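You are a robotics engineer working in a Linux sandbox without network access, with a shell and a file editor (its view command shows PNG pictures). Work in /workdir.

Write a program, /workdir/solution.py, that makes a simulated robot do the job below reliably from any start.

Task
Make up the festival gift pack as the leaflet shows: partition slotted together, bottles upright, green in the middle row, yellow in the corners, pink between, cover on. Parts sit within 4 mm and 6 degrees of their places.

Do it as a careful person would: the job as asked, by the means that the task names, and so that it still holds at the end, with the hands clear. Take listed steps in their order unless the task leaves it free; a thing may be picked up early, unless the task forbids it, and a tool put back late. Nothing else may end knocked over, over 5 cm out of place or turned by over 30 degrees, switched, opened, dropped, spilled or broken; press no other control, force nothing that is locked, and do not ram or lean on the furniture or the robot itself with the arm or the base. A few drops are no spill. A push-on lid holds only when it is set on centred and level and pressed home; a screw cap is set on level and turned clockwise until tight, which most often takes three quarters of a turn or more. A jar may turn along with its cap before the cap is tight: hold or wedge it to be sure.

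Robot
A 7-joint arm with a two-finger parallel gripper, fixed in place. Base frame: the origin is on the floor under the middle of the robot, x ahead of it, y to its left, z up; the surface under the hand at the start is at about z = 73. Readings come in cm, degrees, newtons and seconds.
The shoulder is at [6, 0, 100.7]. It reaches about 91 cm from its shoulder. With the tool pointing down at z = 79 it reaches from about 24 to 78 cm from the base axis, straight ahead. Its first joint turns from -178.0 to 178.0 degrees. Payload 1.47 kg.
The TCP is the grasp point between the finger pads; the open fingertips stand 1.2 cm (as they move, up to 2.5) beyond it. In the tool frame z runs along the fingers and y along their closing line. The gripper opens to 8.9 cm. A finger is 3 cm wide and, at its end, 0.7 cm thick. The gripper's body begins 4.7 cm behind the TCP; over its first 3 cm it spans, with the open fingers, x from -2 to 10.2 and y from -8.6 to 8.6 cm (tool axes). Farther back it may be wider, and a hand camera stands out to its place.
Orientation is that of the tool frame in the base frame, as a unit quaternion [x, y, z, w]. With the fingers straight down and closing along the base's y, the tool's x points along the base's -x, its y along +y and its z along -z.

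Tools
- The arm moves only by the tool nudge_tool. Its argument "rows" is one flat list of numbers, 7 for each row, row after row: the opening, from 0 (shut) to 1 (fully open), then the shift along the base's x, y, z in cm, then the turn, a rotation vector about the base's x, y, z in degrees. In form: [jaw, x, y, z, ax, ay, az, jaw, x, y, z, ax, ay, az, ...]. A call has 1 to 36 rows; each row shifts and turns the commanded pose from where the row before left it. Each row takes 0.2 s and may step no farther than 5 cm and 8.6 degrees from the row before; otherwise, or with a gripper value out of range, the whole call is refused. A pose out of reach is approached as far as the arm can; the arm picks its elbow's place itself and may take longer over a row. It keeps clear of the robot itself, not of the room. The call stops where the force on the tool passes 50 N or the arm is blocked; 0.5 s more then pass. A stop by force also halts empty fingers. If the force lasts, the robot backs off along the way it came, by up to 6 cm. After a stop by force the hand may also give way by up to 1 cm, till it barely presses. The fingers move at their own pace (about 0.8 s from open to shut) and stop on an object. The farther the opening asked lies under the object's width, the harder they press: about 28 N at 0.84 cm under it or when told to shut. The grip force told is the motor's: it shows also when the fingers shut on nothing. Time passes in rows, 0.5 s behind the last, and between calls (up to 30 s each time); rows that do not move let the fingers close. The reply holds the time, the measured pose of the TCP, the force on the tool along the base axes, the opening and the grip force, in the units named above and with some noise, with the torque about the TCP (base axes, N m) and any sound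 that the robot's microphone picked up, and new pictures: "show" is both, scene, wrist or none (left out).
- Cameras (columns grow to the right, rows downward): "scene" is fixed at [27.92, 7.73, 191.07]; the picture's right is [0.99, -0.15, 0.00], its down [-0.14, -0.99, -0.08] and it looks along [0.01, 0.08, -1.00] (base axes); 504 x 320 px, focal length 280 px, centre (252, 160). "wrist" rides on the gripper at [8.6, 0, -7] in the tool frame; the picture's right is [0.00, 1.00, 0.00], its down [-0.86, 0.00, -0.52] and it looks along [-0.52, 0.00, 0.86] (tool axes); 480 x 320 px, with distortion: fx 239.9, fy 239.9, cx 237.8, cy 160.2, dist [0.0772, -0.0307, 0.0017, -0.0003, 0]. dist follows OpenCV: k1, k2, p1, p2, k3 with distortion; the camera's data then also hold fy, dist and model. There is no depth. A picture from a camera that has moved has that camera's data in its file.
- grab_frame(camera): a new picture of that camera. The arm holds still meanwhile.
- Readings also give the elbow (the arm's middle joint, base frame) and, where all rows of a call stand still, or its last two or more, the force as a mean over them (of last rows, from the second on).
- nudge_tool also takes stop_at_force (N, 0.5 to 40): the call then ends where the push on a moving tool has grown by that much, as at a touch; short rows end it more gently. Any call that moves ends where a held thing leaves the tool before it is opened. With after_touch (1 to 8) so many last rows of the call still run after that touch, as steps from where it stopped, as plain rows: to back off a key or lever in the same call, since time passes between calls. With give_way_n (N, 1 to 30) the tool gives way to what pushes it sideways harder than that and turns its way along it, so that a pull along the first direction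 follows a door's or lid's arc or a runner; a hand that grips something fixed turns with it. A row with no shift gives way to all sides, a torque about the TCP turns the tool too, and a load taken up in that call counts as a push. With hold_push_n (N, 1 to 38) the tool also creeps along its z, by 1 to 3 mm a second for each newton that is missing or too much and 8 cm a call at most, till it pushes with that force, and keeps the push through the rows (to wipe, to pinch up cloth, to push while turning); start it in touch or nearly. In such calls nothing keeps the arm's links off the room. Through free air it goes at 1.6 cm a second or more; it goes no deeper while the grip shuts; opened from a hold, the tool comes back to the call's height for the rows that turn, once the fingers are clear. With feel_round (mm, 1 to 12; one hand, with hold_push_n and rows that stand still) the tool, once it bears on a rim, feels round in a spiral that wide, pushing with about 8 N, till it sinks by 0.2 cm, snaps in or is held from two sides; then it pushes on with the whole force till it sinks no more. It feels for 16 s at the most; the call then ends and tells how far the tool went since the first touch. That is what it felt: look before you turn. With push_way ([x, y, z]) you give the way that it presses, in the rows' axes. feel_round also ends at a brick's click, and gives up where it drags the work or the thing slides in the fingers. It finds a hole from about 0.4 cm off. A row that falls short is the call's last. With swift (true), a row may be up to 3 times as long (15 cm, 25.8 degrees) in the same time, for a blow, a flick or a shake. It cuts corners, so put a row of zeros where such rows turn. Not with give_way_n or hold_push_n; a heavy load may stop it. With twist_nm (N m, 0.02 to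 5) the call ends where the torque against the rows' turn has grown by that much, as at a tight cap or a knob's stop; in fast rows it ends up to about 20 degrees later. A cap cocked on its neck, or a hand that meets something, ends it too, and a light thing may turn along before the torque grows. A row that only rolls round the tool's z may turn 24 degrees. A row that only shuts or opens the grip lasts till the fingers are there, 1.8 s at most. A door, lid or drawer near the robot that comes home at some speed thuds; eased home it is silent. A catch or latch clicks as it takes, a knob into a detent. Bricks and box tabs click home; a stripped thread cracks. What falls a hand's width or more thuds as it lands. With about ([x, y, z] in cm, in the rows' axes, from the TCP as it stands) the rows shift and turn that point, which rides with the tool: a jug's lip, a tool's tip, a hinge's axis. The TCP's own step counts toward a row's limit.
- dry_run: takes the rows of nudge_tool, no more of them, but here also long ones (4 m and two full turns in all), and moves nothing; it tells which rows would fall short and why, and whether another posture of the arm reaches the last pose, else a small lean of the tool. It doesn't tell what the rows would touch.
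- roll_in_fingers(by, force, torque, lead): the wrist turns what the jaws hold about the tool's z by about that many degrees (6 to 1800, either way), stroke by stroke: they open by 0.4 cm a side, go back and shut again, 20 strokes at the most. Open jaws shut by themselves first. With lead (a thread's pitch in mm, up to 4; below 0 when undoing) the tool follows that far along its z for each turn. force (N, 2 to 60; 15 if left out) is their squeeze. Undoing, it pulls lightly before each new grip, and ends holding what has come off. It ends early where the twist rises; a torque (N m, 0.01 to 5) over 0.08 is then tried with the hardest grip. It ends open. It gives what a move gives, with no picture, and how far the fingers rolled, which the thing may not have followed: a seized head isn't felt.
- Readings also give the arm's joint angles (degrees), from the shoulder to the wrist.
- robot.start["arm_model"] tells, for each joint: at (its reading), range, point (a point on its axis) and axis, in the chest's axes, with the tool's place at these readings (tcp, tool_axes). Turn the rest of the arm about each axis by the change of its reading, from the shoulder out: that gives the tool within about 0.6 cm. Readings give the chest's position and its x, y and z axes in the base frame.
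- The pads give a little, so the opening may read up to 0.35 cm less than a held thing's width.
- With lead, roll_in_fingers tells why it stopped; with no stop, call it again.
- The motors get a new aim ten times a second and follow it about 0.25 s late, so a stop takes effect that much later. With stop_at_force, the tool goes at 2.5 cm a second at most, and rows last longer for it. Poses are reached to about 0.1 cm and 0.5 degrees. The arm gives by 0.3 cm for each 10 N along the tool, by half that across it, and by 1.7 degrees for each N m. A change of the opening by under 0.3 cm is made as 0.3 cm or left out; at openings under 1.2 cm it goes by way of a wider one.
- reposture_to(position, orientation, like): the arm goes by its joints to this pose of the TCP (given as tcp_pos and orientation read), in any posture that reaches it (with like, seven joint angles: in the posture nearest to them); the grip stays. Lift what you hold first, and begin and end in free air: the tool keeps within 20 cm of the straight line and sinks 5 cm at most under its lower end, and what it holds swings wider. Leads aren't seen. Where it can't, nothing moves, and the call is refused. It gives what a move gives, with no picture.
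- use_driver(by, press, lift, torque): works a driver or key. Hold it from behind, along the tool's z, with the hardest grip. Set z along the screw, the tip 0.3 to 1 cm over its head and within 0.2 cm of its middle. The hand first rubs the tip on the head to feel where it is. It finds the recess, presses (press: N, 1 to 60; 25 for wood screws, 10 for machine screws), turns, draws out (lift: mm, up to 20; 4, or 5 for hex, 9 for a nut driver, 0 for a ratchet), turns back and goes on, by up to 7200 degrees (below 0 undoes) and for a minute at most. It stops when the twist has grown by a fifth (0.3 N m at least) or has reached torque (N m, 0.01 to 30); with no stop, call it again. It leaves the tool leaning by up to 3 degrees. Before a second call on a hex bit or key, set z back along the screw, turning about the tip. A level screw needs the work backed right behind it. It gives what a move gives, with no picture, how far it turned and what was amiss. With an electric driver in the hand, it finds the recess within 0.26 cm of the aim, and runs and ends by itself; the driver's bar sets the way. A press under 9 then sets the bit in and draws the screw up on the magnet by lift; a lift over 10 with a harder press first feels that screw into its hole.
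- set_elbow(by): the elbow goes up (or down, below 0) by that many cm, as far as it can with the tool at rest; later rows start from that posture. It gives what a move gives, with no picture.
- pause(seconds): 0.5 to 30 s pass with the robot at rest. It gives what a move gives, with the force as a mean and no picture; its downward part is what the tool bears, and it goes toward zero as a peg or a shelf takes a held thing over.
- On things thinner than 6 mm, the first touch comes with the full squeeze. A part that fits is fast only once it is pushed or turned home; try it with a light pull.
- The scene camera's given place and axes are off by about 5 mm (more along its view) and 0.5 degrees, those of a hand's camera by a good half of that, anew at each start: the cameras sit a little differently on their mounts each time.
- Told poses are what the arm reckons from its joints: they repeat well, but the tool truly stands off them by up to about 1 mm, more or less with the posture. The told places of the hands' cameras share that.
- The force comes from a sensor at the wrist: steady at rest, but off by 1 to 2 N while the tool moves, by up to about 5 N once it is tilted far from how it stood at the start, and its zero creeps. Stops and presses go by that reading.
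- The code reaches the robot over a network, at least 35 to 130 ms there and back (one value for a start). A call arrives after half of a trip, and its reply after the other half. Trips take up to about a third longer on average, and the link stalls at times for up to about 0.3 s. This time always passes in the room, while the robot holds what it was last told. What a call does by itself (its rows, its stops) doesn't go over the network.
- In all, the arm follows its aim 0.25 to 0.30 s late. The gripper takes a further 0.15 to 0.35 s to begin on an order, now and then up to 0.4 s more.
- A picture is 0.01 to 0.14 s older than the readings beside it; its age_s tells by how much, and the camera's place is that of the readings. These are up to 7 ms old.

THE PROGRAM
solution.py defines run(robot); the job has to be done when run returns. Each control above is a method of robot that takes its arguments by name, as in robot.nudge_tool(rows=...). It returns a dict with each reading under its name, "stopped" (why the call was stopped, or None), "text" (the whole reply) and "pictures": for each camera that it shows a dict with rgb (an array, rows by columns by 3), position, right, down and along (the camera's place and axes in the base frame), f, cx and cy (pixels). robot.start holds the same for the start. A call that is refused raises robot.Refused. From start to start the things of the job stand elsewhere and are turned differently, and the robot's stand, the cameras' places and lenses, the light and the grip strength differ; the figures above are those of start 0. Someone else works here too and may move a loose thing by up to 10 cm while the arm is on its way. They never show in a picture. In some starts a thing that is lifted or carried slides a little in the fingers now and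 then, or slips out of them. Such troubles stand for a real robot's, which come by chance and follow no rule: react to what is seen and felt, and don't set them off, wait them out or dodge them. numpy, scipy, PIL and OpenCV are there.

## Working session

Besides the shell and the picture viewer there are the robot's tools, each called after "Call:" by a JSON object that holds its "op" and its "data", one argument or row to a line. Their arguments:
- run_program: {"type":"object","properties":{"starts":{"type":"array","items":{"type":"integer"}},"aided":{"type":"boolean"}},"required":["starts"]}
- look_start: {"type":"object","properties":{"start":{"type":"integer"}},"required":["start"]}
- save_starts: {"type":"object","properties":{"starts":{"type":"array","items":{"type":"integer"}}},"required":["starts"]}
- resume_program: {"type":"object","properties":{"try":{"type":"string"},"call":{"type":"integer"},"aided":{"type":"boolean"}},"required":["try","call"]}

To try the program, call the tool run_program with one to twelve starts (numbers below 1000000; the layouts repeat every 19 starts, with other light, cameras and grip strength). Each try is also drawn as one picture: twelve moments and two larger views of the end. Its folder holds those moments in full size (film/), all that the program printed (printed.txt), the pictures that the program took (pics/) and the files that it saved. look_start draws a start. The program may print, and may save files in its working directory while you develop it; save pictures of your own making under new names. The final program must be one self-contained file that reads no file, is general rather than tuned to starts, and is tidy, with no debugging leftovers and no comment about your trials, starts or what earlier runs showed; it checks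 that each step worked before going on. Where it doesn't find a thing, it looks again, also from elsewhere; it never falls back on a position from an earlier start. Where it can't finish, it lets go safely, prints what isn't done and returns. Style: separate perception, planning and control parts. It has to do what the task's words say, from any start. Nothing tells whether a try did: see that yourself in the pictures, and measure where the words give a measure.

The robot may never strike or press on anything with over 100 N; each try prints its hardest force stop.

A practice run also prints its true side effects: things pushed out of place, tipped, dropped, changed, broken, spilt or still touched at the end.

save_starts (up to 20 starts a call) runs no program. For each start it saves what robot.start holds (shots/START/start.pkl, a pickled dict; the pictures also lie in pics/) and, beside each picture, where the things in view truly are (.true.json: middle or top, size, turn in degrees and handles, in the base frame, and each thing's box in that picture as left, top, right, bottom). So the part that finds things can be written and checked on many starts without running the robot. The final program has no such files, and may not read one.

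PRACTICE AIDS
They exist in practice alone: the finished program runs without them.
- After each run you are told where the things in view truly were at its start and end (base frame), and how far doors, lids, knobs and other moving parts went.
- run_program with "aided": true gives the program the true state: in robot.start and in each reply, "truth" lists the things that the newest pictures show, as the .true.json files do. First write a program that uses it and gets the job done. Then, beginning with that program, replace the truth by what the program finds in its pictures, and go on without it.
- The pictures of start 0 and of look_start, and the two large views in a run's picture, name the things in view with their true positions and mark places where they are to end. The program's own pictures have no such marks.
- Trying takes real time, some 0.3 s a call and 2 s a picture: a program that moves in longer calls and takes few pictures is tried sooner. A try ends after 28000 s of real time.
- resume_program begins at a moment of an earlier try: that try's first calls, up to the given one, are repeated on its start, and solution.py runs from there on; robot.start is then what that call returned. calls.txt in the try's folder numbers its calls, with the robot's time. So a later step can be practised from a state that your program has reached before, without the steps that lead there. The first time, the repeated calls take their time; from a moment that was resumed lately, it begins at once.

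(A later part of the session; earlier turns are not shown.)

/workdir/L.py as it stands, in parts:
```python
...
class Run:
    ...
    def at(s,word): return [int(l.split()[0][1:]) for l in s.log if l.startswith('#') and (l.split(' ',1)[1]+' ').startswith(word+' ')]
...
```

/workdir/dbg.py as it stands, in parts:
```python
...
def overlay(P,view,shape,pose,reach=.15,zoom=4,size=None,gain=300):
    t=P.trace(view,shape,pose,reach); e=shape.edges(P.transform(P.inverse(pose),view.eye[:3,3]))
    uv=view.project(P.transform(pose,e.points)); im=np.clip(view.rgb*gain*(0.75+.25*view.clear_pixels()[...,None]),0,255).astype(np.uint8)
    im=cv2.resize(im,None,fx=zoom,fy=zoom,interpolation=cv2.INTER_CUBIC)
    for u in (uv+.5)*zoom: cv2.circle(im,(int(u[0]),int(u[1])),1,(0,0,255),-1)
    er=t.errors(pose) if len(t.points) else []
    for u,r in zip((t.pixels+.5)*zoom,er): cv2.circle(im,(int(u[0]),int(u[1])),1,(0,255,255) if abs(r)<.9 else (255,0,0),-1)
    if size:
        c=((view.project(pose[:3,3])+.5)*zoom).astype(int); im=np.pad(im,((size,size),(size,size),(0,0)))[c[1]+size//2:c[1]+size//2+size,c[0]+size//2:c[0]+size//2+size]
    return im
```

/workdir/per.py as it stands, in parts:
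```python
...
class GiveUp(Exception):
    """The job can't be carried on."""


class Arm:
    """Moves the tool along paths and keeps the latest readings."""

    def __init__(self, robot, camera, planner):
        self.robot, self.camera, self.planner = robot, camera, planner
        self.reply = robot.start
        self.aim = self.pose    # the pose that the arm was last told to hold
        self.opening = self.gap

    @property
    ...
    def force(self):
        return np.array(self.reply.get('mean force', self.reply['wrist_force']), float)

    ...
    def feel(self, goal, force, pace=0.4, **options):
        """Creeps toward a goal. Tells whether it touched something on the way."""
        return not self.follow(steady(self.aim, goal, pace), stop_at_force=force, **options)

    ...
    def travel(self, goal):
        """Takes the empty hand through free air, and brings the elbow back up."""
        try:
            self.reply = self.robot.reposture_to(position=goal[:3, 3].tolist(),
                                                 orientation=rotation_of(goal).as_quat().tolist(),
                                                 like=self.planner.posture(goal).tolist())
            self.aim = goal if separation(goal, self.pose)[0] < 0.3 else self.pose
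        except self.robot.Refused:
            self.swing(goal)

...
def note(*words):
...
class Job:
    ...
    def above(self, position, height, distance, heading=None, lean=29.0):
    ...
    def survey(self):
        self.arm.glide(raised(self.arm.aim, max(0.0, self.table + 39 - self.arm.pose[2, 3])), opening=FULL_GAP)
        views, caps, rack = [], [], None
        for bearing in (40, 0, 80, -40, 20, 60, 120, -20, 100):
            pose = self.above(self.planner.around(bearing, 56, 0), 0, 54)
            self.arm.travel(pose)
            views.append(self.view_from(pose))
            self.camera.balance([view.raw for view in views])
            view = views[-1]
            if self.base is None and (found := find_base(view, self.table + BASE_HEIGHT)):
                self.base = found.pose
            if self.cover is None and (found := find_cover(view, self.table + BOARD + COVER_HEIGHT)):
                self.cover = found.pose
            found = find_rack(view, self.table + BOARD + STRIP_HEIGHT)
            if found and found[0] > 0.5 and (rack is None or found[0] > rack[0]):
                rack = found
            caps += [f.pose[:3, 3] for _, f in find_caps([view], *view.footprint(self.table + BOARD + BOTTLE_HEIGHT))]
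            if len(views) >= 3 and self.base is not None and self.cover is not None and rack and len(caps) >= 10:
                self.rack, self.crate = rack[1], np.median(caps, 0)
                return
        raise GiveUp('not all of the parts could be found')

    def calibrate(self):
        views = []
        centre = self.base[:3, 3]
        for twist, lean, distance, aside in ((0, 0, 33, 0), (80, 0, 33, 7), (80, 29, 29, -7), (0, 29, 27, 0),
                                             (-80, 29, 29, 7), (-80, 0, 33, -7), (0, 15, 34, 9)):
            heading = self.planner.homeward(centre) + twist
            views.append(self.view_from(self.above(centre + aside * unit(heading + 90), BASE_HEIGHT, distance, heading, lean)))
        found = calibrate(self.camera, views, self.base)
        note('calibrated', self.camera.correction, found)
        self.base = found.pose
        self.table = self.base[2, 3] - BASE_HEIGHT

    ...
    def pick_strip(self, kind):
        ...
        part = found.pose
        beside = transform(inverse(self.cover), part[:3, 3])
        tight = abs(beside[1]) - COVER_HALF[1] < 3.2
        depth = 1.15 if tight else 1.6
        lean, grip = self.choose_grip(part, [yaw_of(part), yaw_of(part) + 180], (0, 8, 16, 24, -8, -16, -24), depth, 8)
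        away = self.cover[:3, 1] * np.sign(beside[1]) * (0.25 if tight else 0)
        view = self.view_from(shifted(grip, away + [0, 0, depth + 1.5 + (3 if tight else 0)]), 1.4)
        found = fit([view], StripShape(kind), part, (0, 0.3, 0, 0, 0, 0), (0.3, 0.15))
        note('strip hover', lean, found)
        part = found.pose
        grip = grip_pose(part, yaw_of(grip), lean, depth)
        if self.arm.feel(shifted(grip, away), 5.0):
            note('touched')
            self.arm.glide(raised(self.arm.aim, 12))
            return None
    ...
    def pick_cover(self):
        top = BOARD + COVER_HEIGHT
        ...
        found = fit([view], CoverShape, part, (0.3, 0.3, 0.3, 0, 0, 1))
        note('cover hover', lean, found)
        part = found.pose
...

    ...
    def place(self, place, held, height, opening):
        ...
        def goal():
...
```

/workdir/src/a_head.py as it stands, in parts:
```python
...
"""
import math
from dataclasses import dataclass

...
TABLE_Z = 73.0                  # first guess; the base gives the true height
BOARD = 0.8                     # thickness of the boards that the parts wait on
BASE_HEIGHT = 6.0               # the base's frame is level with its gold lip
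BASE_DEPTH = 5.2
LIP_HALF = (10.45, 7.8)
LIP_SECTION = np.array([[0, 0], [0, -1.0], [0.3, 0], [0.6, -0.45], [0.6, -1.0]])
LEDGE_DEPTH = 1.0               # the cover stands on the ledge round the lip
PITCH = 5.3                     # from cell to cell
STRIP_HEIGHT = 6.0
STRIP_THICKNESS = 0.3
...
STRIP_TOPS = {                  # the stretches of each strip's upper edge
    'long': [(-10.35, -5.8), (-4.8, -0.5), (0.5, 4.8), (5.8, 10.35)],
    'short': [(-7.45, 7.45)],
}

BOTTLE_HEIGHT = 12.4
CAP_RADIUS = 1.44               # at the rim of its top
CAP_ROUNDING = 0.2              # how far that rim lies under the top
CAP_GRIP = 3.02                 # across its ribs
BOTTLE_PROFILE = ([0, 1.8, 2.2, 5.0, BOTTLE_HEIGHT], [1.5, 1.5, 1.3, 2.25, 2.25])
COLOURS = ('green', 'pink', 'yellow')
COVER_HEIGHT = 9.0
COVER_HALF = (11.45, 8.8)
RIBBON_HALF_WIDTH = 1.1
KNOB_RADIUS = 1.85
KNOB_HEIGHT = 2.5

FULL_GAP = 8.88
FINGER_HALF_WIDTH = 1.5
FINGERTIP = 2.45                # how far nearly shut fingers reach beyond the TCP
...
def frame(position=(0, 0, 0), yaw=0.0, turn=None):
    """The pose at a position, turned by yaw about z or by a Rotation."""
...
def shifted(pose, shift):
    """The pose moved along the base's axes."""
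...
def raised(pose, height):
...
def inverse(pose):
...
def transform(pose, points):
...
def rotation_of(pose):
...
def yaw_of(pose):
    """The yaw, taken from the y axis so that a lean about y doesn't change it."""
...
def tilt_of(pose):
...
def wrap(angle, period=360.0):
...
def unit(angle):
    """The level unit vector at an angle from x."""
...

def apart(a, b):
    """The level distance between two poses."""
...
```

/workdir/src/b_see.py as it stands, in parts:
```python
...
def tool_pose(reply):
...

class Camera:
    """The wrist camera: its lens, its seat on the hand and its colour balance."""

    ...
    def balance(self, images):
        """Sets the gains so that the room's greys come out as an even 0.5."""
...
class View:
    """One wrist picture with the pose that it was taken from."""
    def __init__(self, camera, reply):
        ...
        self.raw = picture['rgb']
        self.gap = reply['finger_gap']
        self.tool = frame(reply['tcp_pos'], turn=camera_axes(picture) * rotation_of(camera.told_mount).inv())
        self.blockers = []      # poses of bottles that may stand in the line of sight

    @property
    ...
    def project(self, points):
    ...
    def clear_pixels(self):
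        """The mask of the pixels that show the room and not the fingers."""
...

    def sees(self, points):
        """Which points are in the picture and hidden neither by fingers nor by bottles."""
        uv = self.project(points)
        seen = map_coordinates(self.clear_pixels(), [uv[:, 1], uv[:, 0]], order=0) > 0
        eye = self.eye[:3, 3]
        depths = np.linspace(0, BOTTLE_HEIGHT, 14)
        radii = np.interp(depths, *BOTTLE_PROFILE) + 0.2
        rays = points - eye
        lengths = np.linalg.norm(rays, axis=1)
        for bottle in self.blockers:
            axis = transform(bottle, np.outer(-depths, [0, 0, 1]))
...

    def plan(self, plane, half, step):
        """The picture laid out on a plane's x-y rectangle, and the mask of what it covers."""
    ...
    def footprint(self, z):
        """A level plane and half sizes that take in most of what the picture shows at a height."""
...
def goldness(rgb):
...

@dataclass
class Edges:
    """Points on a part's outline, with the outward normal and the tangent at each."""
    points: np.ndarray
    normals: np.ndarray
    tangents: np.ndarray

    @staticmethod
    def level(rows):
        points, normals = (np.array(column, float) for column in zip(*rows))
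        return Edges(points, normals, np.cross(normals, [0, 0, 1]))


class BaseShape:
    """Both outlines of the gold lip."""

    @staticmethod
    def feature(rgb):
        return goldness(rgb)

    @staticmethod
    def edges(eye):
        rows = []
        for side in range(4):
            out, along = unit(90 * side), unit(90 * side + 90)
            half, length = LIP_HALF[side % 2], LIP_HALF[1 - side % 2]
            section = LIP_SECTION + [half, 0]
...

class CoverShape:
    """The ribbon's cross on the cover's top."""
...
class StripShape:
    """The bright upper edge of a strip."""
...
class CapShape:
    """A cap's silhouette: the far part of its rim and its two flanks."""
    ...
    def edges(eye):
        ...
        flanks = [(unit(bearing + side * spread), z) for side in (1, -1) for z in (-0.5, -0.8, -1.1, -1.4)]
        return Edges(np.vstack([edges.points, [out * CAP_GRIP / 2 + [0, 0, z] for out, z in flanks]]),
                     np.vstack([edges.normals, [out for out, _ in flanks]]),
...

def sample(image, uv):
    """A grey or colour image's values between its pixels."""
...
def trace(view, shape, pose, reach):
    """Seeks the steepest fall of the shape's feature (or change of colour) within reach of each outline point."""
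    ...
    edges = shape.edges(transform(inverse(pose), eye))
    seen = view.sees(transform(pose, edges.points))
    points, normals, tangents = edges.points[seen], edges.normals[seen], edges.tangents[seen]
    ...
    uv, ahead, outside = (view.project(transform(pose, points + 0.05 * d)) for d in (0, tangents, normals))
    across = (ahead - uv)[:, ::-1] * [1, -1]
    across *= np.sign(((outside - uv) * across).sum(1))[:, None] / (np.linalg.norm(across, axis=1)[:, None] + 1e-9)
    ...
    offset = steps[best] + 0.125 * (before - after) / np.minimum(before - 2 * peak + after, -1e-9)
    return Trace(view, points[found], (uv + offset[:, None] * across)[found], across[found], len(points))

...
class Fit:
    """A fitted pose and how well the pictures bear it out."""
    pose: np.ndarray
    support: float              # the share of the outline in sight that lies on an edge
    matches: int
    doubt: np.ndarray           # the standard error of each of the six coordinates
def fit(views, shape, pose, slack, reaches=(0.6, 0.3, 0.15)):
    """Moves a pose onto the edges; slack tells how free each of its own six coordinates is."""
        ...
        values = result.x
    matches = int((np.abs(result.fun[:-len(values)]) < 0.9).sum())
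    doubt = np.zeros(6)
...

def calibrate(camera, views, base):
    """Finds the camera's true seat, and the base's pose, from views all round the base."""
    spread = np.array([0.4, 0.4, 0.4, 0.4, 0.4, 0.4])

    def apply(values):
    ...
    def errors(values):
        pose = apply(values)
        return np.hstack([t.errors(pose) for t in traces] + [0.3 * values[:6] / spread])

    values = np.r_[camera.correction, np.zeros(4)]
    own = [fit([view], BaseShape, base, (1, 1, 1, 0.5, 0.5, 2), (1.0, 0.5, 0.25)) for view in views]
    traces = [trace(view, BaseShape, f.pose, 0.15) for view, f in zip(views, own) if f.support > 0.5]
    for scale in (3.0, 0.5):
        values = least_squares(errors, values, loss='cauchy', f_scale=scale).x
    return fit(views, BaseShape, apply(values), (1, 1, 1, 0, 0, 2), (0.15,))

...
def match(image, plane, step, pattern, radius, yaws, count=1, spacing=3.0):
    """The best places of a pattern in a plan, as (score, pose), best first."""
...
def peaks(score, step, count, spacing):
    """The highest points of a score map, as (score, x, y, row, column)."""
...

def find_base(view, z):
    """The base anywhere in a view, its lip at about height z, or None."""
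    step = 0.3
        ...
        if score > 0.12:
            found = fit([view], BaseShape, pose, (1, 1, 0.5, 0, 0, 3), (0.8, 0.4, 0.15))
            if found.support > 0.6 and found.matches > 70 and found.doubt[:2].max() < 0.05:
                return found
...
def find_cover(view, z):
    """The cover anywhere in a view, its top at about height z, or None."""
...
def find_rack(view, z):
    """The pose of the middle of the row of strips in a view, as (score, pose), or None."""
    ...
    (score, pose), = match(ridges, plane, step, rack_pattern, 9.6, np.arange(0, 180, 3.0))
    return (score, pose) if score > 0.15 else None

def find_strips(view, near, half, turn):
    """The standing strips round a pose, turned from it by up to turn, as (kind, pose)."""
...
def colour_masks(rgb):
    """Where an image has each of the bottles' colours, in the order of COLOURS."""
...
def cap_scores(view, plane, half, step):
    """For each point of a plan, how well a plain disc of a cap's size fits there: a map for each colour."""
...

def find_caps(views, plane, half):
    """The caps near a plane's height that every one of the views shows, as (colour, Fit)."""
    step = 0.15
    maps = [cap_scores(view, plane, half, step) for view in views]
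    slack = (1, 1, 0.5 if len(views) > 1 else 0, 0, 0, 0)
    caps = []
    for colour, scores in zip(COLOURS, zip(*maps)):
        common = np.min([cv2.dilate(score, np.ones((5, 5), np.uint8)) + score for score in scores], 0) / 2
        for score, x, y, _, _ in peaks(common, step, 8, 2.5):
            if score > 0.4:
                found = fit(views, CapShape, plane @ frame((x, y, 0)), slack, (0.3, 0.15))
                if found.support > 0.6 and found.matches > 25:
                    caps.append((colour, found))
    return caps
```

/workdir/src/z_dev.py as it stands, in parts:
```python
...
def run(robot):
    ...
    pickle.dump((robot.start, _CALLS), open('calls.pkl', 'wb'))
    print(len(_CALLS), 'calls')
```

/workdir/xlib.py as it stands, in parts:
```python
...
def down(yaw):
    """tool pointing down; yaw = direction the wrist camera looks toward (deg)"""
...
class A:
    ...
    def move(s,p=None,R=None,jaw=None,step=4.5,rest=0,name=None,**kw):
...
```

View /workdir/v/a.png

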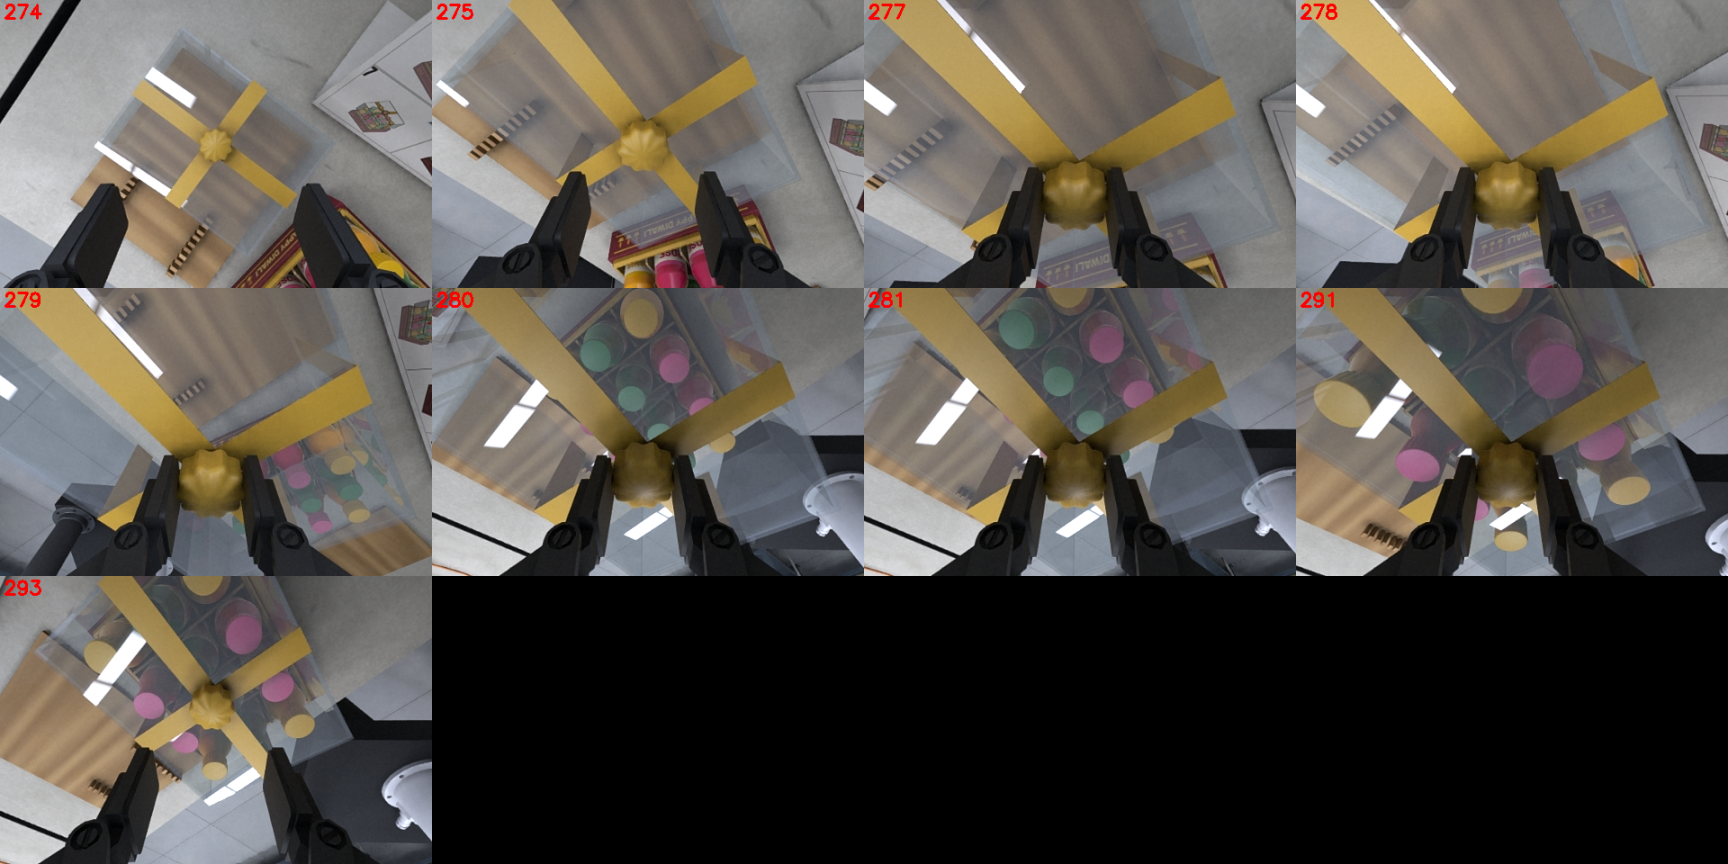

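```bash
cd /workdir && cp -r src src_v1 && python - <<'E'
import re
p='src/b_see.py'; s=open(p).read()

# occlusion as a free function
old=s[s.index("    def sees(self, points):"):s.index("    def plan(self, plane, half, step):")]
new='''    def sees(self, points):
        """Which points are in the picture and hidden by nothing that is known."""
        uv = self.project(points)
        seen = map_coordinates(self.clear_pixels(), [uv[:, 1], uv[:, 0]], order=0) > 0
        seen &= past_bottles(self.eye[:3, 3], points, self.bottles)
        if self.cover is not None:
            seen &= past_ribbon(self.eye[:3, 3], points, self.cover)
        return seen

'''
s=s.replace(old,new)
s=s.replace("        self.blockers = []      # poses of bottles that may stand in the line of sight\n",
"        self.bottles = []       # poses of the bottles that may be in the line of sight\n        self.cover = None       # pose of the cover, if the view goes through it\n")
s=s.replace('''class Camera:
''','''def past_bottles(eye, points, bottles):
    """Which lines of sight miss all of the bottles."""
    depths = np.linspace(0, BOTTLE_HEIGHT, 14)
    radii = np.interp(depths, *BOTTLE_PROFILE) + 0.2
    rays = points - eye
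    clear = np.ones(len(points), bool)
    for bottle in bottles:
        axis = transform(bottle, np.outer(-depths, [0, 0, 1]))
        share = (axis[:, 2, None] - eye[2]) / np.minimum(rays[:, 2], -0.01)
        miss = np.linalg.norm(eye[:2] + share[..., None] * rays[:, :2] - axis[:, None, :2], axis=2)
        clear &= ~((miss < radii[:, None]) & (share > 0) & (share < 1.02)).any(0)
    return clear


def past_ribbon(eye, points, cover):
    """Which lines of sight miss the ribbon and the knob on the cover's top."""
    eye, points = transform(inverse(cover), eye), transform(inverse(cover), points)
    hits = np.abs(eye[:2] + (points - eye)[:, :2] * eye[2] / np.maximum(eye[2] - points[:, 2:], 0.01))
    return (hits.min(1) > RIBBON_HALF_WIDTH + 0.15) & (np.hypot(*hits.T) > KNOB_RADIUS + 1.0)


class Camera:
''',1)

old=s[s.index("class BaseShape:"):s.index("class CoverShape:")]
new='''@dataclass
class BaseShape:
    """Both outlines of the gold lip, as far as the packed bottles leave them in sight."""
    bottles: list

    @staticmethod
    def feature(rgb):
        return goldness(rgb)

    def edges(self, eye):
        rows = []
        for side in range(4):
            out, along = unit(90 * side), unit(90 * side + 90)
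            half, length = LIP_HALF[side % 2], LIP_HALF[1 - side % 2]
            section = LIP_SECTION + [half, 0]
            slopes = (section[:, 0] - eye @ out) / (eye[2] - section[:, 1])
            for (reach, z), sign in ((section[slopes.argmax()], 1), (section[slopes.argmin()], -1)):
                for t in np.arange(-length + 0.7, length - 0.6, 0.5):
                    at_rib = side % 2 == 0 and abs(abs(t) - PITCH / 2) < 1.3
                    if not (at_rib and sign < 0):
                        rows.append((out * reach + along * t + [0, 0, z], out * sign))
        edges = Edges.level(rows)
        return edges.only(past_bottles(eye, edges.points, self.bottles))


'''
s=s.replace(old,new)
s=s.replace('''        return Edges(points, normals, np.cross(normals, [0, 0, 1]))
''','''        return Edges(points, normals, np.cross(normals, [0, 0, 1]))

    @staticmethod
    def joined(parts):
        return Edges(*(np.vstack(column) for column in zip(*((e.points, e.normals, e.tangents) for e in parts))))

    def only(self, chosen):
        return Edges(self.points[chosen], self.normals[chosen], self.tangents[chosen])

    def moved(self, shift):
        return Edges(self.points + shift, self.normals, self.tangents)
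''')
old=s[s.index("        return Edges(np.vstack([edges.points, [out * CAP_GRIP"):s.index("def sample(image, uv):")]
new='''        return Edges.joined([edges, Edges(np.array([out * CAP_GRIP / 2 + [0, 0, z] for out, z in flanks]),
                                          np.array([out for out, _ in flanks]),
                                          np.array([(0, 0, 1)] * len(flanks)))])


@dataclass
class FullBaseShape:
    """The base as it shows through the cover: the caps of its bottles."""
    bottles: list

    @staticmethod
    def feature(rgb):
        return rgb

    def edges(self, eye):
        return Edges.joined([CapShape.edges(eye - cap[:3, 3]).moved(cap[:3, 3]) for cap in self.bottles])


@dataclass
class Trace:
    """Where a picture shows the edges that a pose predicts."""
    view: View
    sought: Edges               # in the part's frame
    found: Edges
    pixels: np.ndarray
    across: np.ndarray          # unit normals in the picture

    def errors(self, pose):
        return ((self.view.project(transform(pose, self.found.points)) - self.pixels) * self.across).sum(1)


'''
s=s.replace(old,new)
old=s[s.index("    seen = view.sees(transform(pose, edges.points))"):s.index("    across = (ahead - uv)")]
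new='''    edges = edges.only(view.sees(transform(pose, edges.points)))
    points = edges.points
    if not len(points):
        return Trace(view, edges, edges, np.zeros((0, 2)), np.zeros((0, 2)))
    uv, ahead, outside = (view.project(transform(pose, points + 0.05 * d)) for d in (0, edges.tangents, edges.normals))
'''
s=s.replace(old,new)
s=s.replace("return Trace(view, points[found], (uv + offset[:, None] * across)[found], across[found], len(points))",
            "return Trace(view, edges, edges.only(found), (uv + offset[:, None] * across)[found], across[found])")
s=s.replace("    support: float              # the share of the outline in sight that lies on an edge\n",
            "    support: float              # the share of the outline in sight that lies on an edge, in x or y, whichever is worse\n")
old=s[s.index("    matches = int((np.abs(result.fun"):s.index("def calibrate(")]
new='''    matched = np.vstack([t.found.normals for t in traces])[np.abs(result.fun[:-len(values)]) < 0.9, :2]
    sought = np.vstack([t.sought.normals for t in traces])[:, :2]
    support = (matched ** 2).sum(0) / np.maximum((sought ** 2).sum(0), 1.0)
    doubt = np.zeros(6)
    doubt[free] = 0.5 * np.sqrt(np.diag(np.linalg.inv(result.jac.T @ result.jac + np.diag(0.25 / slack[free] ** 2))))
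    return Fit(moved(values), support[free[:2]].min(), len(matched), doubt)


'''
s=s.replace(old,new)
s=s.replace('''    """Finds the camera's true seat, and the base's pose, from views all round the base."""
    spread = np.array([0.4, 0.4, 0.4, 0.4, 0.4, 0.4])
''','''    """Finds the camera's true seat, and the base's pose, from views all round the empty base."""
    shape = BaseShape([])
''').replace("[0.3 * values[:6] / spread]","[0.75 * values[:6]]")
s=s.replace("own = [fit([view], BaseShape, base,","own = [fit([view], shape, base,").replace("trace(view, BaseShape, f.pose, 0.15)","trace(view, shape, f.pose, 0.15)").replace("return fit(views, BaseShape, apply(values)","return fit(views, shape, apply(values)")

s=s.replace('''def find_base(view, z):
    """The base anywhere in a view, its lip at about height z, or None."""''','''def find_base(view, z, yaw=0.0, bottles=()):
    """The base anywhere in a view, its lip at about height z and its ends nearest to yaw, or None."""''')
s=s.replace('''            found = fit([view], BaseShape, pose, (1, 1, 0.5, 0, 0, 3), (0.8, 0.4, 0.15))
            if found.support > 0.6 and found.matches > 70 and found.doubt[:2].max() < 0.05:''','''            found = fit([view], BaseShape(bottles), nearest_way_round(pose, yaw), (1, 1, 0.5, 0, 0, 3), (0.8, 0.4, 0.15))
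            if found.support > 0.55 and found.matches > 50 and found.doubt[:2].max() < 0.05:''')
old=s[s.index("def find_caps(views, plane, half):"):]
new='''def find_caps(views, plane, half):
    """The caps near a plane's height, as (colour, Fit). Of several views, at least two have to show each."""
    step = 0.15
    maps = [cap_scores(view, plane, half, step) for view in views]
    slack = (1, 1, 0.5 if len(views) > 1 else 0, 0, 0, 0)
    caps = []
    for colour, scores in zip(COLOURS, zip(*maps)):
        widened = [(cv2.dilate(score, np.ones((5, 5), np.uint8)) + score) / 2 for score in scores]
        for score, x, y, _, _ in peaks(np.sort(widened, 0)[-2:].min(0), step, 8, 2.5):
            if score > 0.4:
                found = fit(views, CapShape, plane @ frame((x, y, 0)), slack, (0.3, 0.15))
                if found.support > 0.55 and found.matches > 25:
                    caps.append((colour, found))
    return caps


def colour_at(view, pose):
    """Which of the bottles' colours a view shows at a pose, or None."""
    masks = colour_masks(view.plan(pose, (0.6, 0.6), 0.15)[0].mean((0, 1)))
    return COLOURS[masks.argmax()] if masks.any() else None


'''
s=s.replace(old,new)
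open(p,'w').write(s)

p='src/a_head.py'; s=open(p).read()
s=s.replace('''def apart(a, b):''','''def nearest_way_round(pose, yaw):
    """The pose of a part whose two ends are alike, named so that its yaw is nearest to the one given."""
    return pose @ frame(yaw=180 * round(wrap(yaw - yaw_of(pose)) / 180))


def apart(a, b):''')
s=s.replace("KNOB_HEIGHT = 2.5\n","")
open(p,'w').write(s)
E
cat > src/c_plan.py <<'E'
# =============================================================================
# Planning: where the parts go
# =============================================================================
@dataclass
class Place:
    """Where a part ends up, in the base's frame."""
    kind: str                   # 'long' or 'short' for a strip, a bottle's colour, or 'cover'
    pose: np.ndarray

    @property
    def name(self):
        return self.kind + (' strip' if self.kind in STRIP_TOPS else ' bottle' if self.kind in COLOURS else '')


def leaflet():
    """The places in the order in which they are filled."""
    def strips(kind, spots, yaw):
        return [Place(kind, frame((x * PITCH, y * PITCH, STRIP_HEIGHT - BASE_DEPTH), yaw)) for x, y in spots]

    def bottles(colour, columns, rows):
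        return [Place(colour, frame((x * PITCH, y * PITCH, BOTTLE_HEIGHT - BASE_DEPTH))) for y in rows for x in columns]

    return (strips('long', [(0, 0.5), (0, -0.5)], 0)
            + strips('short', [(0, 0), (1, 0), (-1, 0)], 90)
            + bottles('green', (-0.5, 0.5, -1.5, 1.5), (0,))
            + bottles('pink', (-0.5, 0.5), (1, -1))
            + bottles('yellow', (-1.5, 1.5), (1, -1))
            + [Place('cover', frame((0, 0, COVER_HEIGHT - LEDGE_DEPTH)))])


@dataclass
class Handling:
    """What the hand has to know of a kind of part."""
    height: float
    width: float                # between the shut fingers
    opening: float              # to take it and to let it go
    lift: float                 # how far it has to rise straight up from where it waits
    entry: float                # how far over its seat it can first touch the pack
    slide: float                # how far it may have slid down in the fingers unseen


def handling(kind):
    if kind in STRIP_TOPS:
        return Handling(STRIP_HEIGHT, STRIP_THICKNESS, 1.4, 7.5, STRIP_HEIGHT, 1.5)
    if kind in COLOURS:
        return Handling(BOTTLE_HEIGHT, 2.9, 4.7, 14.2, STRIP_HEIGHT, 1.5)
    return Handling(COVER_HEIGHT, 3.55, 6.0, 5.0, BOTTLE_HEIGHT - BASE_DEPTH + LEDGE_DEPTH, 0.35)


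# =============================================================================
# Planning: poses and paths of the hand
# =============================================================================
CARRY_HEIGHT = 15.0             # of a carried part's underside, over the table
TRAVEL_HEIGHT = 25.0            # of the empty hand
UPRIGHT_CAMERA = 29.0           # the lean at which the camera looks straight down


def hand(position, heading, lean=0.0):
    """A pose of the tool with the fingers down.

    The camera looks along the heading; a lean swings the fingertips toward the camera's side.
    """
    turn = Rotation.from_euler('ZY', [heading, lean], degrees=True) * Rotation.from_quat([0, 1, 0, 0])
    return frame(position, turn=turn)


def at_least(pose, z):
    return raised(pose, max(0.0, z - pose[2, 3]))


def eased(count):
    """Shares of a way, in at least count steps, that begin and end slowly."""
    t = np.linspace(0, 1, max(1, math.ceil(count)) + 1)[1:]
    return t * t * (3 - 2 * t)


def between(start, goal, shares):
    turn = (rotation_of(goal) * rotation_of(start).inv()).as_rotvec()
    return [frame(start[:3, 3] + share * (goal[:3, 3] - start[:3, 3]),
                  turn=Rotation.from_rotvec(share * turn) * rotation_of(start)) for share in shares]


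def separation(start, goal):
    """The distance and the angle between two poses."""
    return (np.linalg.norm(goal[:3, 3] - start[:3, 3]),
            math.degrees((rotation_of(goal) * rotation_of(start).inv()).magnitude()))


def straight(start, goal, pace):
    """An eased straight path; pace is the mean length of a step."""
    length, turn = separation(start, goal)
    return between(start, goal, eased(max(length / pace, turn / 5.0)))


def steady(start, goal, pace):
    """A straight path in even steps."""
    length, turn = separation(start, goal)
    count = max(1, math.ceil(max(length / pace, turn / 8.5)))
    return between(start, goal, np.arange(1, count + 1) / count)


@dataclass
class Grip:
    """How the hand takes a part from above."""
    heading: float
    lean: float
    depth: float                # of the middle of the fingertips, under the part's top
    aside: tuple = (0, 0, 0)    # how far the open fingers keep off the part's middle

    def pose(self, part):
        return hand(part[:3, 3] - [0, 0, self.depth], self.heading, self.lean) @ frame((0, 0, -FINGERTIP))


class Planner:
    """Chooses poses and paths that suit the arm."""

    def __init__(self, start, camera):
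        model = start['arm_model']
        chest = np.array(start['chest position'], float)
        self.camera = camera
        self.angles = np.array(model['at'], float)
        self.axes = np.array(model['axis'], float)
        self.points = np.array(model['point'], float) + chest
        self.tool = frame(np.array(model['tcp']) + chest, turn=Rotation.from_matrix(np.transpose(model['tool_axes'])))
        self.shoulder, elbow, wrist = self.points[[1, 3, 5]]
        self.arm_length = np.linalg.norm(elbow - self.shoulder) + np.linalg.norm(wrist - elbow)
        x, y, z = transform(inverse(self.tool), wrist)
        self.wrist_back, self.wrist_side = -z, math.hypot(x, y)

    # ---- the arm's reach -----------------------------------------------------
    def bearing(self, position):
        return math.degrees(math.atan2(position[1] - self.shoulder[1], position[0] - self.shoulder[0]))

    def radius(self, position):
        return math.hypot(*(position[:2] - self.shoulder[:2]))

    def around(self, bearing, radius, z):
        return np.array([*self.shoulder[:2], z]) + radius * unit(bearing)

    def homeward(self, position):
        """The heading at which the camera looks back at the robot and the last joint is centred."""
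        return self.bearing(position) + 180

    def twist(self, pose):
        return wrap(yaw_of(pose) - self.homeward(pose[:3, 3]))

    def spare_reach(self, pose):
        """How far the arm is from being stretched out."""
        flange = transform(pose, (0, 0, -self.wrist_back)) - self.shoulder
        along = flange @ pose[:3, 2]
        across = math.sqrt(flange @ flange - along ** 2)
        return self.arm_length - math.hypot(along, across - self.wrist_side)

    def strain(self, poses):
        """How badly a set of poses suits the arm; 0 is best."""
        return max(10 * max(0.0, 4.0 - self.spare_reach(p)) + 0.03 * abs(self.twist(p))
                   + max(0.0, abs(self.twist(p)) - 120) for p in poses)

    def within_reach(self, pose):
        """The pose, drawn toward the robot as far as the arm needs."""
        while self.spare_reach(pose) < 1.5 and self.radius(pose[:3, 3]) > 35:
            pose = shifted(pose, -unit(self.bearing(pose[:3, 3])))
        return pose

    def forward(self, angles):
        pose = self.tool
        for point, axis, change in list(zip(self.points, self.axes, angles - self.angles))[::-1]:
            pose = frame(point, turn=Rotation.from_rotvec(axis * change, degrees=True)) @ frame(-point) @ pose
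        return pose

    def posture(self, pose):
        """Joint angles for a pose, with the elbow up."""
        def errors(angles):
            miss = inverse(pose) @ self.forward(angles)
            return np.r_[miss[:3, 3], 20 * rotation_of(miss).as_rotvec(), 0.05 * angles[2]]
        guess = [self.bearing(pose[:3, 3]), 10, 0, 100, 0, 70, -self.twist(pose)]
        return least_squares(errors, guess, ftol=1e-3, max_nfev=15).x

    def swing(self, start, goal, pace):
        """An eased path round the robot's axis that keeps the last joint within its range."""
        def parts(pose):
            position = pose[:3, 3]
            lean = (rotation_of(pose) * rotation_of(hand((0, 0, 0), yaw_of(pose))).inv()).as_rotvec(degrees=True)
            lean = Rotation.from_euler('z', -yaw_of(pose), degrees=True).apply(lean)
            return np.r_[self.bearing(position), self.radius(position), position[2], self.twist(pose), lean]

        def pose_at(values):
            position = self.around(*values[:3])
            lean = frame(turn=Rotation.from_rotvec(values[4:], degrees=True))
            return frame(position, self.homeward(position) + values[3]) @ lean @ hand((0, 0, 0), 0)

        first, change = parts(start), parts(goal) - parts(start)
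        length = np.linalg.norm([math.radians(change[0]) * max(first[1], first[1] + change[1]), *change[1:3]])
        turn = np.linalg.norm([change[0] + change[3], *change[4:]])
        return [pose_at(first + change * share) for share in eased(max(length / pace, turn / 5.0))]

    # ---- where to look from --------------------------------------------------
    def station(self, point, distance, heading=None, lean=UPRIGHT_CAMERA):
        """The tool's pose that puts a point in the middle of the picture, as nearly as the arm can."""
        pose = hand((0, 0, 0), self.homeward(point) if heading is None else heading, lean)
        return self.within_reach(shifted(pose, point - transform(pose @ self.camera.mount, (0, 0, distance))))

    def stations_round(self, point, distance, heading=None):
        """Stations for a search: straight over a point, then farther off and on all sides."""
        turned = frame(point, self.bearing(point))
        return [self.station(transform(turned, (outward, aside, 0)), distance + farther, heading)
                for outward, aside, farther in ((0, 0, 0), (0, 7, 2), (0, -7, 2), (-9, 0, 8),
                                                (0, 15, 12), (9, 0, 12), (0, -15, 12))]

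    def stations_over_base(self, over, base):
        """Stations from which the base shows past a part that is carried at the pose over."""
        eye = (over @ self.camera.mount)[:3, 3]
        heading = frame(yaw=yaw_of(over))
        shift = base[:3, 3] - transform(heading, (11 * (1 - tilt_of(over) / 35), 0, 0)) - eye
        shift[2] = max(0.0, base[2, 3] + 28 - eye[2])
        return [self.within_reach(shifted(over, shift + transform(heading, offset)))
                for offset in ((0, 0, 0), (-6, 0, 8), (-3, 9, 8), (-3, -9, 8))]

    # ---- how to take a part --------------------------------------------------
    def easiest(self, grips, part, kind):
        def cost(grip):
            return 0.15 * abs(grip.lean) + self.strain([grip.pose(part), raised(grip.pose(part), handling(kind).lift)])
        return min(grips, key=cost)

    def strip_grip(self, kind, part, cover):
        """Next to the cover's wall, the fingers go less deep and keep to the far side."""
        beside = transform(inverse(cover), part[:3, 3])[1]
        depth, aside = (1.15, 0.35) if abs(beside) - COVER_HALF[1] < 3.2 else (1.7, 0.0)
        return self.easiest([Grip(yaw_of(part) + turn, lean, depth, cover[:3, 1] * math.copysign(aside, beside))
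                             for turn in (0, 180) for lean in range(-24, 25, 8)], part, kind)

    def bottle_grip(self, colour, part):
        return self.easiest([Grip(self.homeward(part[:3, 3]), lean, 1.9) for lean in range(0, 31, 6)], part, colour)

    def cover_grip(self, part):
        """The fingers meet two of the knob's ten lobes and stay just off the top."""
        return self.easiest([Grip(yaw_of(part) + turn, lean, -0.3 - FINGER_HALF_WIDTH * math.sin(math.radians(lean)))
                             for turn in range(0, 360, 36) for lean in range(0, 37, 6)], part, 'cover')

    def way_out(self, kind, grip, part, table, base):
        """The corners of the way from a grip up to the carrying height, and in to the base's distance."""
        start = grip.pose(part)
        lifted = raised(shifted(start, grip.aside), handling(kind).lift)
        clear = self.within_reach(at_least(lifted, start[2, 3] + table + CARRY_HEIGHT + handling(kind).height - part[2, 3]))
        position = clear[:3, 3]
        inward = max(0.0, self.radius(position) - self.radius(base[:3, 3]) - 2)
        return [start, lifted, clear, shifted(clear, -inward * unit(self.bearing(position)))]

    # ---- how to put it down --------------------------------------------------
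    def way_round(self, place, base, held):
        """The turn about the upright with which a held part goes into its place most easily."""
        seat = base @ place.pose
        turns = [self.homeward(seat[:3, 3]) - yaw_of(seat @ inverse(held))] if place.kind in COLOURS else [0, 180]
        return frame(yaw=min(turns, key=lambda turn: self.strain([seat @ frame(yaw=turn) @ inverse(held)])))


E
cat > src/d_ctl.py <<'E'
# =============================================================================
# Control: the arm
# =============================================================================
class Mishap(Exception):
    """A step went wrong in a way that another attempt may mend."""


class GiveUp(Exception):
    """The job can't be carried on."""


@dataclass
class Load:
    """The part in the fingers."""
    kind: str
    held: np.ndarray            # its pose in the tool's frame
    way: list                   # the tool's poses by which it came from where it waited


class Arm:
    """Moves the tool along paths and keeps the latest readings."""

    def __init__(self, robot, camera, planner):
        self.robot, self.camera, self.planner = robot, camera, planner
        self.reply = robot.start
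        self.aim = self.pose    # the pose that the arm was last told to hold
        self.opening = self.gap
        self.load = None

    @property
    def pose(self):
        return tool_pose(self.reply)

    @property
    def gap(self):
        return self.reply['finger_gap']

    @property
    def force(self):
        return np.array(self.reply.get('mean force', self.reply['wrist_force']), float)

    def follow(self, path, opening=None, rest=0, look=False, **options):
        """Runs through a path's poses, then stands for rest rows. Tells whether it touched nothing."""
        if opening is not None:
            self.opening = opening
        path = list(path) + [path[-1]] * rest
        while path:
            rows = self.next_rows(path)
            if look and not path:
                options['show'] = 'wrist'
            self.reply = self.robot.nudge_tool(rows=rows, **options)
            self.take_stock(settled=rest >= 2 and not path)
            if self.reply['stopped']:
                if 'stop_at_force' in options:
                    return False
                raise Mishap(f"the arm was stopped: {self.reply['stopped']}")
        return True

    def next_rows(self, path):
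        """Takes as much off the front of a path as one call can run, and moves the aim there."""
        rows = []
        while path and len(rows) < 36:
            steps = steady(self.aim, path[0], 4.9)
            turn = (rotation_of(steps[0]) * rotation_of(self.aim).inv()).as_rotvec(degrees=True)
            rows.append([min(1.0, self.opening / FULL_GAP), *(steps[0][:3, 3] - self.aim[:3, 3]), *turn])
            self.aim = steps[0]
            if len(steps) == 1:
                path.pop(0)
        return [float(value) for row in rows for value in row]

    def take_stock(self, settled):
        """Brings the aim into line with the readings, and notices if the load is gone."""
        length, turn = separation(self.aim, self.pose)
        if turn > (0.6 if settled else 2.0):
            self.aim = self.pose
        elif self.reply['stopped'] or length > (0.13 if settled else 0.8):
            note('resync', length) if not self.reply['stopped'] else None
            self.aim = frame(self.pose[:3, 3], turn=rotation_of(self.aim))
        if self.load and self.gap < handling(self.load.kind).width / 2:
            self.load = None
            raise Mishap('the part slipped out of the fingers')

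    def glide(self, goal, pace=2.5, **options):
        self.follow(straight(self.aim, goal, pace), **options)

    def swing(self, goal, pace=2.8, **options):
        self.follow(self.planner.swing(self.aim, goal, pace), **options)

    def rise(self, z):
        """Goes up to a height: straight at first, then as the arm's reach allows."""
        if self.aim[2, 3] < z - 0.5:
            free = raised(self.aim, min(6.0, z - self.aim[2, 3]))
            self.follow(straight(self.aim, free, 1.5) + straight(free, self.planner.within_reach(at_least(free, z)), 2.5))

    def travel(self, goal):
        """Takes the empty hand through free air, and brings the elbow back up."""
        try:
            self.reply = self.robot.reposture_to(position=goal[:3, 3].tolist(),
                                                 orientation=rotation_of(goal).as_quat().tolist(),
                                                 like=self.planner.posture(goal).tolist())
        except self.robot.Refused:
            self.swing(goal)
        else:
            self.aim = goal
            self.take_stock(settled=False)

    def view_from(self, pose, opening=None):
        self.swing(pose, 2.2 if self.load else 2.8, opening=opening, rest=2, look=True)
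        return self.view()

    def view(self):
        """What the wrist camera showed at the end of the last move."""
        return View(self.camera, self.reply)

    def touches(self, goal, force, pace=0.4):
        """Creeps toward a goal. Tells whether it met something on the way."""
        return not self.follow(steady(self.aim, goal, pace), stop_at_force=force)

    def creep(self, goal):
        """Creeps to a goal, trying once more after a touch. Tells whether it got there, or very nearly."""
        return any(not self.touches(goal, 5.0) or separation(self.pose, goal)[0] < 0.7 for _ in range(2))

    def lower_into(self, seat, slide):
        """Lowers the load till it stands, at most slide over the seat. Tells whether it does."""
        tare = self.force
        for _ in range(8):
            below = frame((*self.aim[:2, 3], seat[2, 3] - 0.5), turn=rotation_of(seat))
            near = raised(below, min(self.aim[2, 3] - below[2, 3], 0.9))
            if self.follow(steady(self.aim, near, 0.35) + steady(near, below, 0.15), stop_at_force=3.5):
                return False
            note('down', self.pose[:3, 3] - seat[:3, 3])
            if self.pose[2, 3] - seat[2, 3] < slide:
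                pressed = self.touches(raised(self.aim, below[2, 3] - 0.2 - self.aim[2, 3]), 8.0, 0.15)
                note('home', pressed, self.pose[:3, 3] - seat[:3, 3])
                return pressed
            if not self.ease_past(tare):
                return False
        return False

    def ease_past(self, tare):
        """Presses lightly on what the load has caught on and yields sideways. Tells whether it came free."""
        step = np.array([0, 0, -0.12])
        for _ in range(7):
            self.follow([shifted(self.aim, step)], rest=3)
            push = self.force - tare
            note('  press', self.pose[:3, 3], push, self.reply['torque'])
            if step[2] < 0 and push[2] < 0.7 and np.linalg.norm(push[:2]) < 1.0:
                return True
            step = np.r_[np.clip(0.06 * push[:2], -0.1, 0.1), -0.12 if push[2] < 2.8 else 0.0 if push[2] < 4.0 else 0.08]
        return False

    def let_go(self):
        opening, self.load = handling(self.load.kind).opening, None
        self.follow([self.aim], opening, rest=3)


# =============================================================================
# Control: looking for things
# =============================================================================
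class Lookout:
    """Takes the camera about and keeps track of where things are."""

    def __init__(self, arm):
        self.arm, self.camera, self.planner = arm, arm.camera, arm.planner
        self.table = TABLE_Z
        self.base = self.rack = self.cover = self.crate = None
        self.waiting = []       # (colour, pose) of the bottles that aren't packed yet
        self.packed = []        # the poses of the packed bottles, in the base's frame

    def point(self, position, height):
        return np.array([*position[:2], self.table + height])

    def visit(self, stations, opening=None):
        """Takes the empty hand over the top of everything to each station, and yields the views."""
        self.arm.rise(self.table + TRAVEL_HEIGHT)
        self.arm.travel(self.planner.within_reach(at_least(stations[0], self.table + TRAVEL_HEIGHT)))
        for station in stations:
            yield self.arm.view_from(station, opening)

    def survey(self):
        """Looks along the table till it has seen the base, the cover, the strips and the bottles."""
        self.arm.rise(self.table + 39)
        views, caps, racks = [], [], []
        for bearing in (40, 0, 80, -40, 20, 60, 120, -20, 100):
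            station = self.planner.station(self.planner.around(bearing, 56, self.table), 54)
            view, = self.visit([station], FULL_GAP)
            views.append(view)
            self.camera.balance([seen.raw for seen in views])
            if self.base is None and (found := find_base(view, self.table + BASE_HEIGHT)):
                self.base = found.pose
            if self.cover is None and (found := find_cover(view, self.table + BOARD + COVER_HEIGHT)):
                self.cover = found.pose
            if found := find_rack(view, self.table + BOARD + STRIP_HEIGHT):
                racks.append(found)
            caps += [f.pose[:3, 3] for _, f in find_caps([view], *view.footprint(self.table + BOARD + BOTTLE_HEIGHT))]
            if len(views) >= 3 and self.base is not None and self.cover is not None and racks and len(caps) >= 10:
                self.rack, self.crate = max(racks, key=lambda rack: rack[0])[1], np.median(caps, 0)
                return
        raise GiveUp('not all of the parts could be found')

    def calibrate(self):
        """Learns the camera's true seat and the table's height from the empty base."""
        for _ in range(3):
            centre, stations = self.base[:3, 3], []
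            for twist, lean, distance, aside in ((0, 0, 33, 0), (80, 0, 33, 7), (80, 29, 29, -7), (0, 29, 27, 0),
                                                 (-80, 29, 29, 7), (-80, 0, 33, -7), (0, 15, 34, 9)):
                heading = self.planner.homeward(centre) + twist
                stations.append(self.planner.station(centre + aside * unit(heading + 90), distance, heading, lean))
            found = calibrate(self.camera, list(self.visit(stations)), self.base)
            note('calibrated', self.camera.correction, found)
            if found.support > 0.87:
                self.base, self.table = found.pose, found.pose[2, 3] - BASE_HEIGHT
                return
            self.camera.correction = np.zeros(6)
            self.seek_base()
        raise GiveUp('the base could not be measured')

    # ---- the base ------------------------------------------------------------
    def fit_base(self, views, guess):
        """The base's fit near a guess, or None if the views don't bear it out."""
        load = self.arm.load
        through_cover = load is not None and load.kind == 'cover'
        for view in views:
            view.bottles = [pose for _, pose in self.waiting]
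            if through_cover:
                view.cover = view.tool @ load.held
            elif load and load.kind in COLOURS:
                view.bottles.append(view.tool @ load.held)
        shape = (FullBaseShape if through_cover else BaseShape)(self.packed)
        found = fit(views, shape, guess, (0.5, 0.5, 0, 0, 0, 2))
        note('base', found)
        return found if found.support > 0.5 and found.matches > 30 and found.doubt[:2].max() < 0.04 else None

    def update_base(self, views):
        """Measures the base where it was, or wherever else the last view shows it. Tells whether it could."""
        found = self.fit_base(views, self.base)
        if not found and (elsewhere := find_base(views[-1], self.base[2, 3], yaw_of(self.base), self.packed)):
            found = self.fit_base(views[-1:], raised(elsewhere.pose, self.base[2, 3] - elsewhere.pose[2, 3]))
        if found:
            self.base = found.pose
        return found is not None

    def seek_base(self):
        stations = self.planner.stations_round(self.base[:3, 3], 34)
        if not any(self.update_base([view]) for view in self.visit(stations, FULL_GAP)):
            raise GiveUp('the base could not be found again')

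    def base_has_moved(self, view):
        """Whether a close view, which may show only a little of the base, speaks against its last measure."""
        found = self.fit_base([view], self.base)
        return found is None or apart(found.pose, self.base) > 0.3

    def in_base(self, pose):
        return (np.abs(transform(inverse(self.base), pose[:3, 3])[:2]) < LIP_HALF).all()

    # ---- the parts that wait -------------------------------------------------
    def seek_strip(self, kind):
        """The pose of the strip of a kind that is to be taken next."""
        centre = self.point(self.rack[:3, 3], BOARD + STRIP_HEIGHT)
        heading = yaw_of(nearest_way_round(self.rack, self.planner.homeward(centre)))
        for k, view in enumerate(self.visit(self.planner.stations_round(centre, 24, heading), FULL_GAP)):
            half, turn = (6, 6) if k == 0 else (14, 30)
            strips = [pose for found, pose in find_strips(view, frame(centre, heading), (half, half), turn)
                      if found == kind and not self.in_base(pose)]
            note('strips', strips)
            for pose in sorted(strips, key=lambda pose: -apart(pose, self.cover)):
                close = self.arm.view_from(self.planner.station(pose[:3, 3], 21, yaw_of(pose)))
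                found = fit([close], StripShape(kind), pose, (0.5, 0.5, 0, 0, 0, 2), (0.3, 0.15))
                note('strip', found)
                if found.support > 0.4:
                    return found.pose
        raise GiveUp(f'no {kind} strip could be found')

    def count_bottles(self):
        """Lists the bottles that aren't packed, looking from more sides while some are missing."""
        centre = self.point(self.crate, BOARD + BOTTLE_HEIGHT)
        stations = self.planner.stations_round(centre - 6 * unit(self.planner.bearing(centre)), 37)
        views, self.waiting = [], []
        for view in self.visit(stations, FULL_GAP):
            views.append(view)
            if len(views) < 3:
                continue
            for colour, found in find_caps(views[-3:], frame(centre), (32, 32)):
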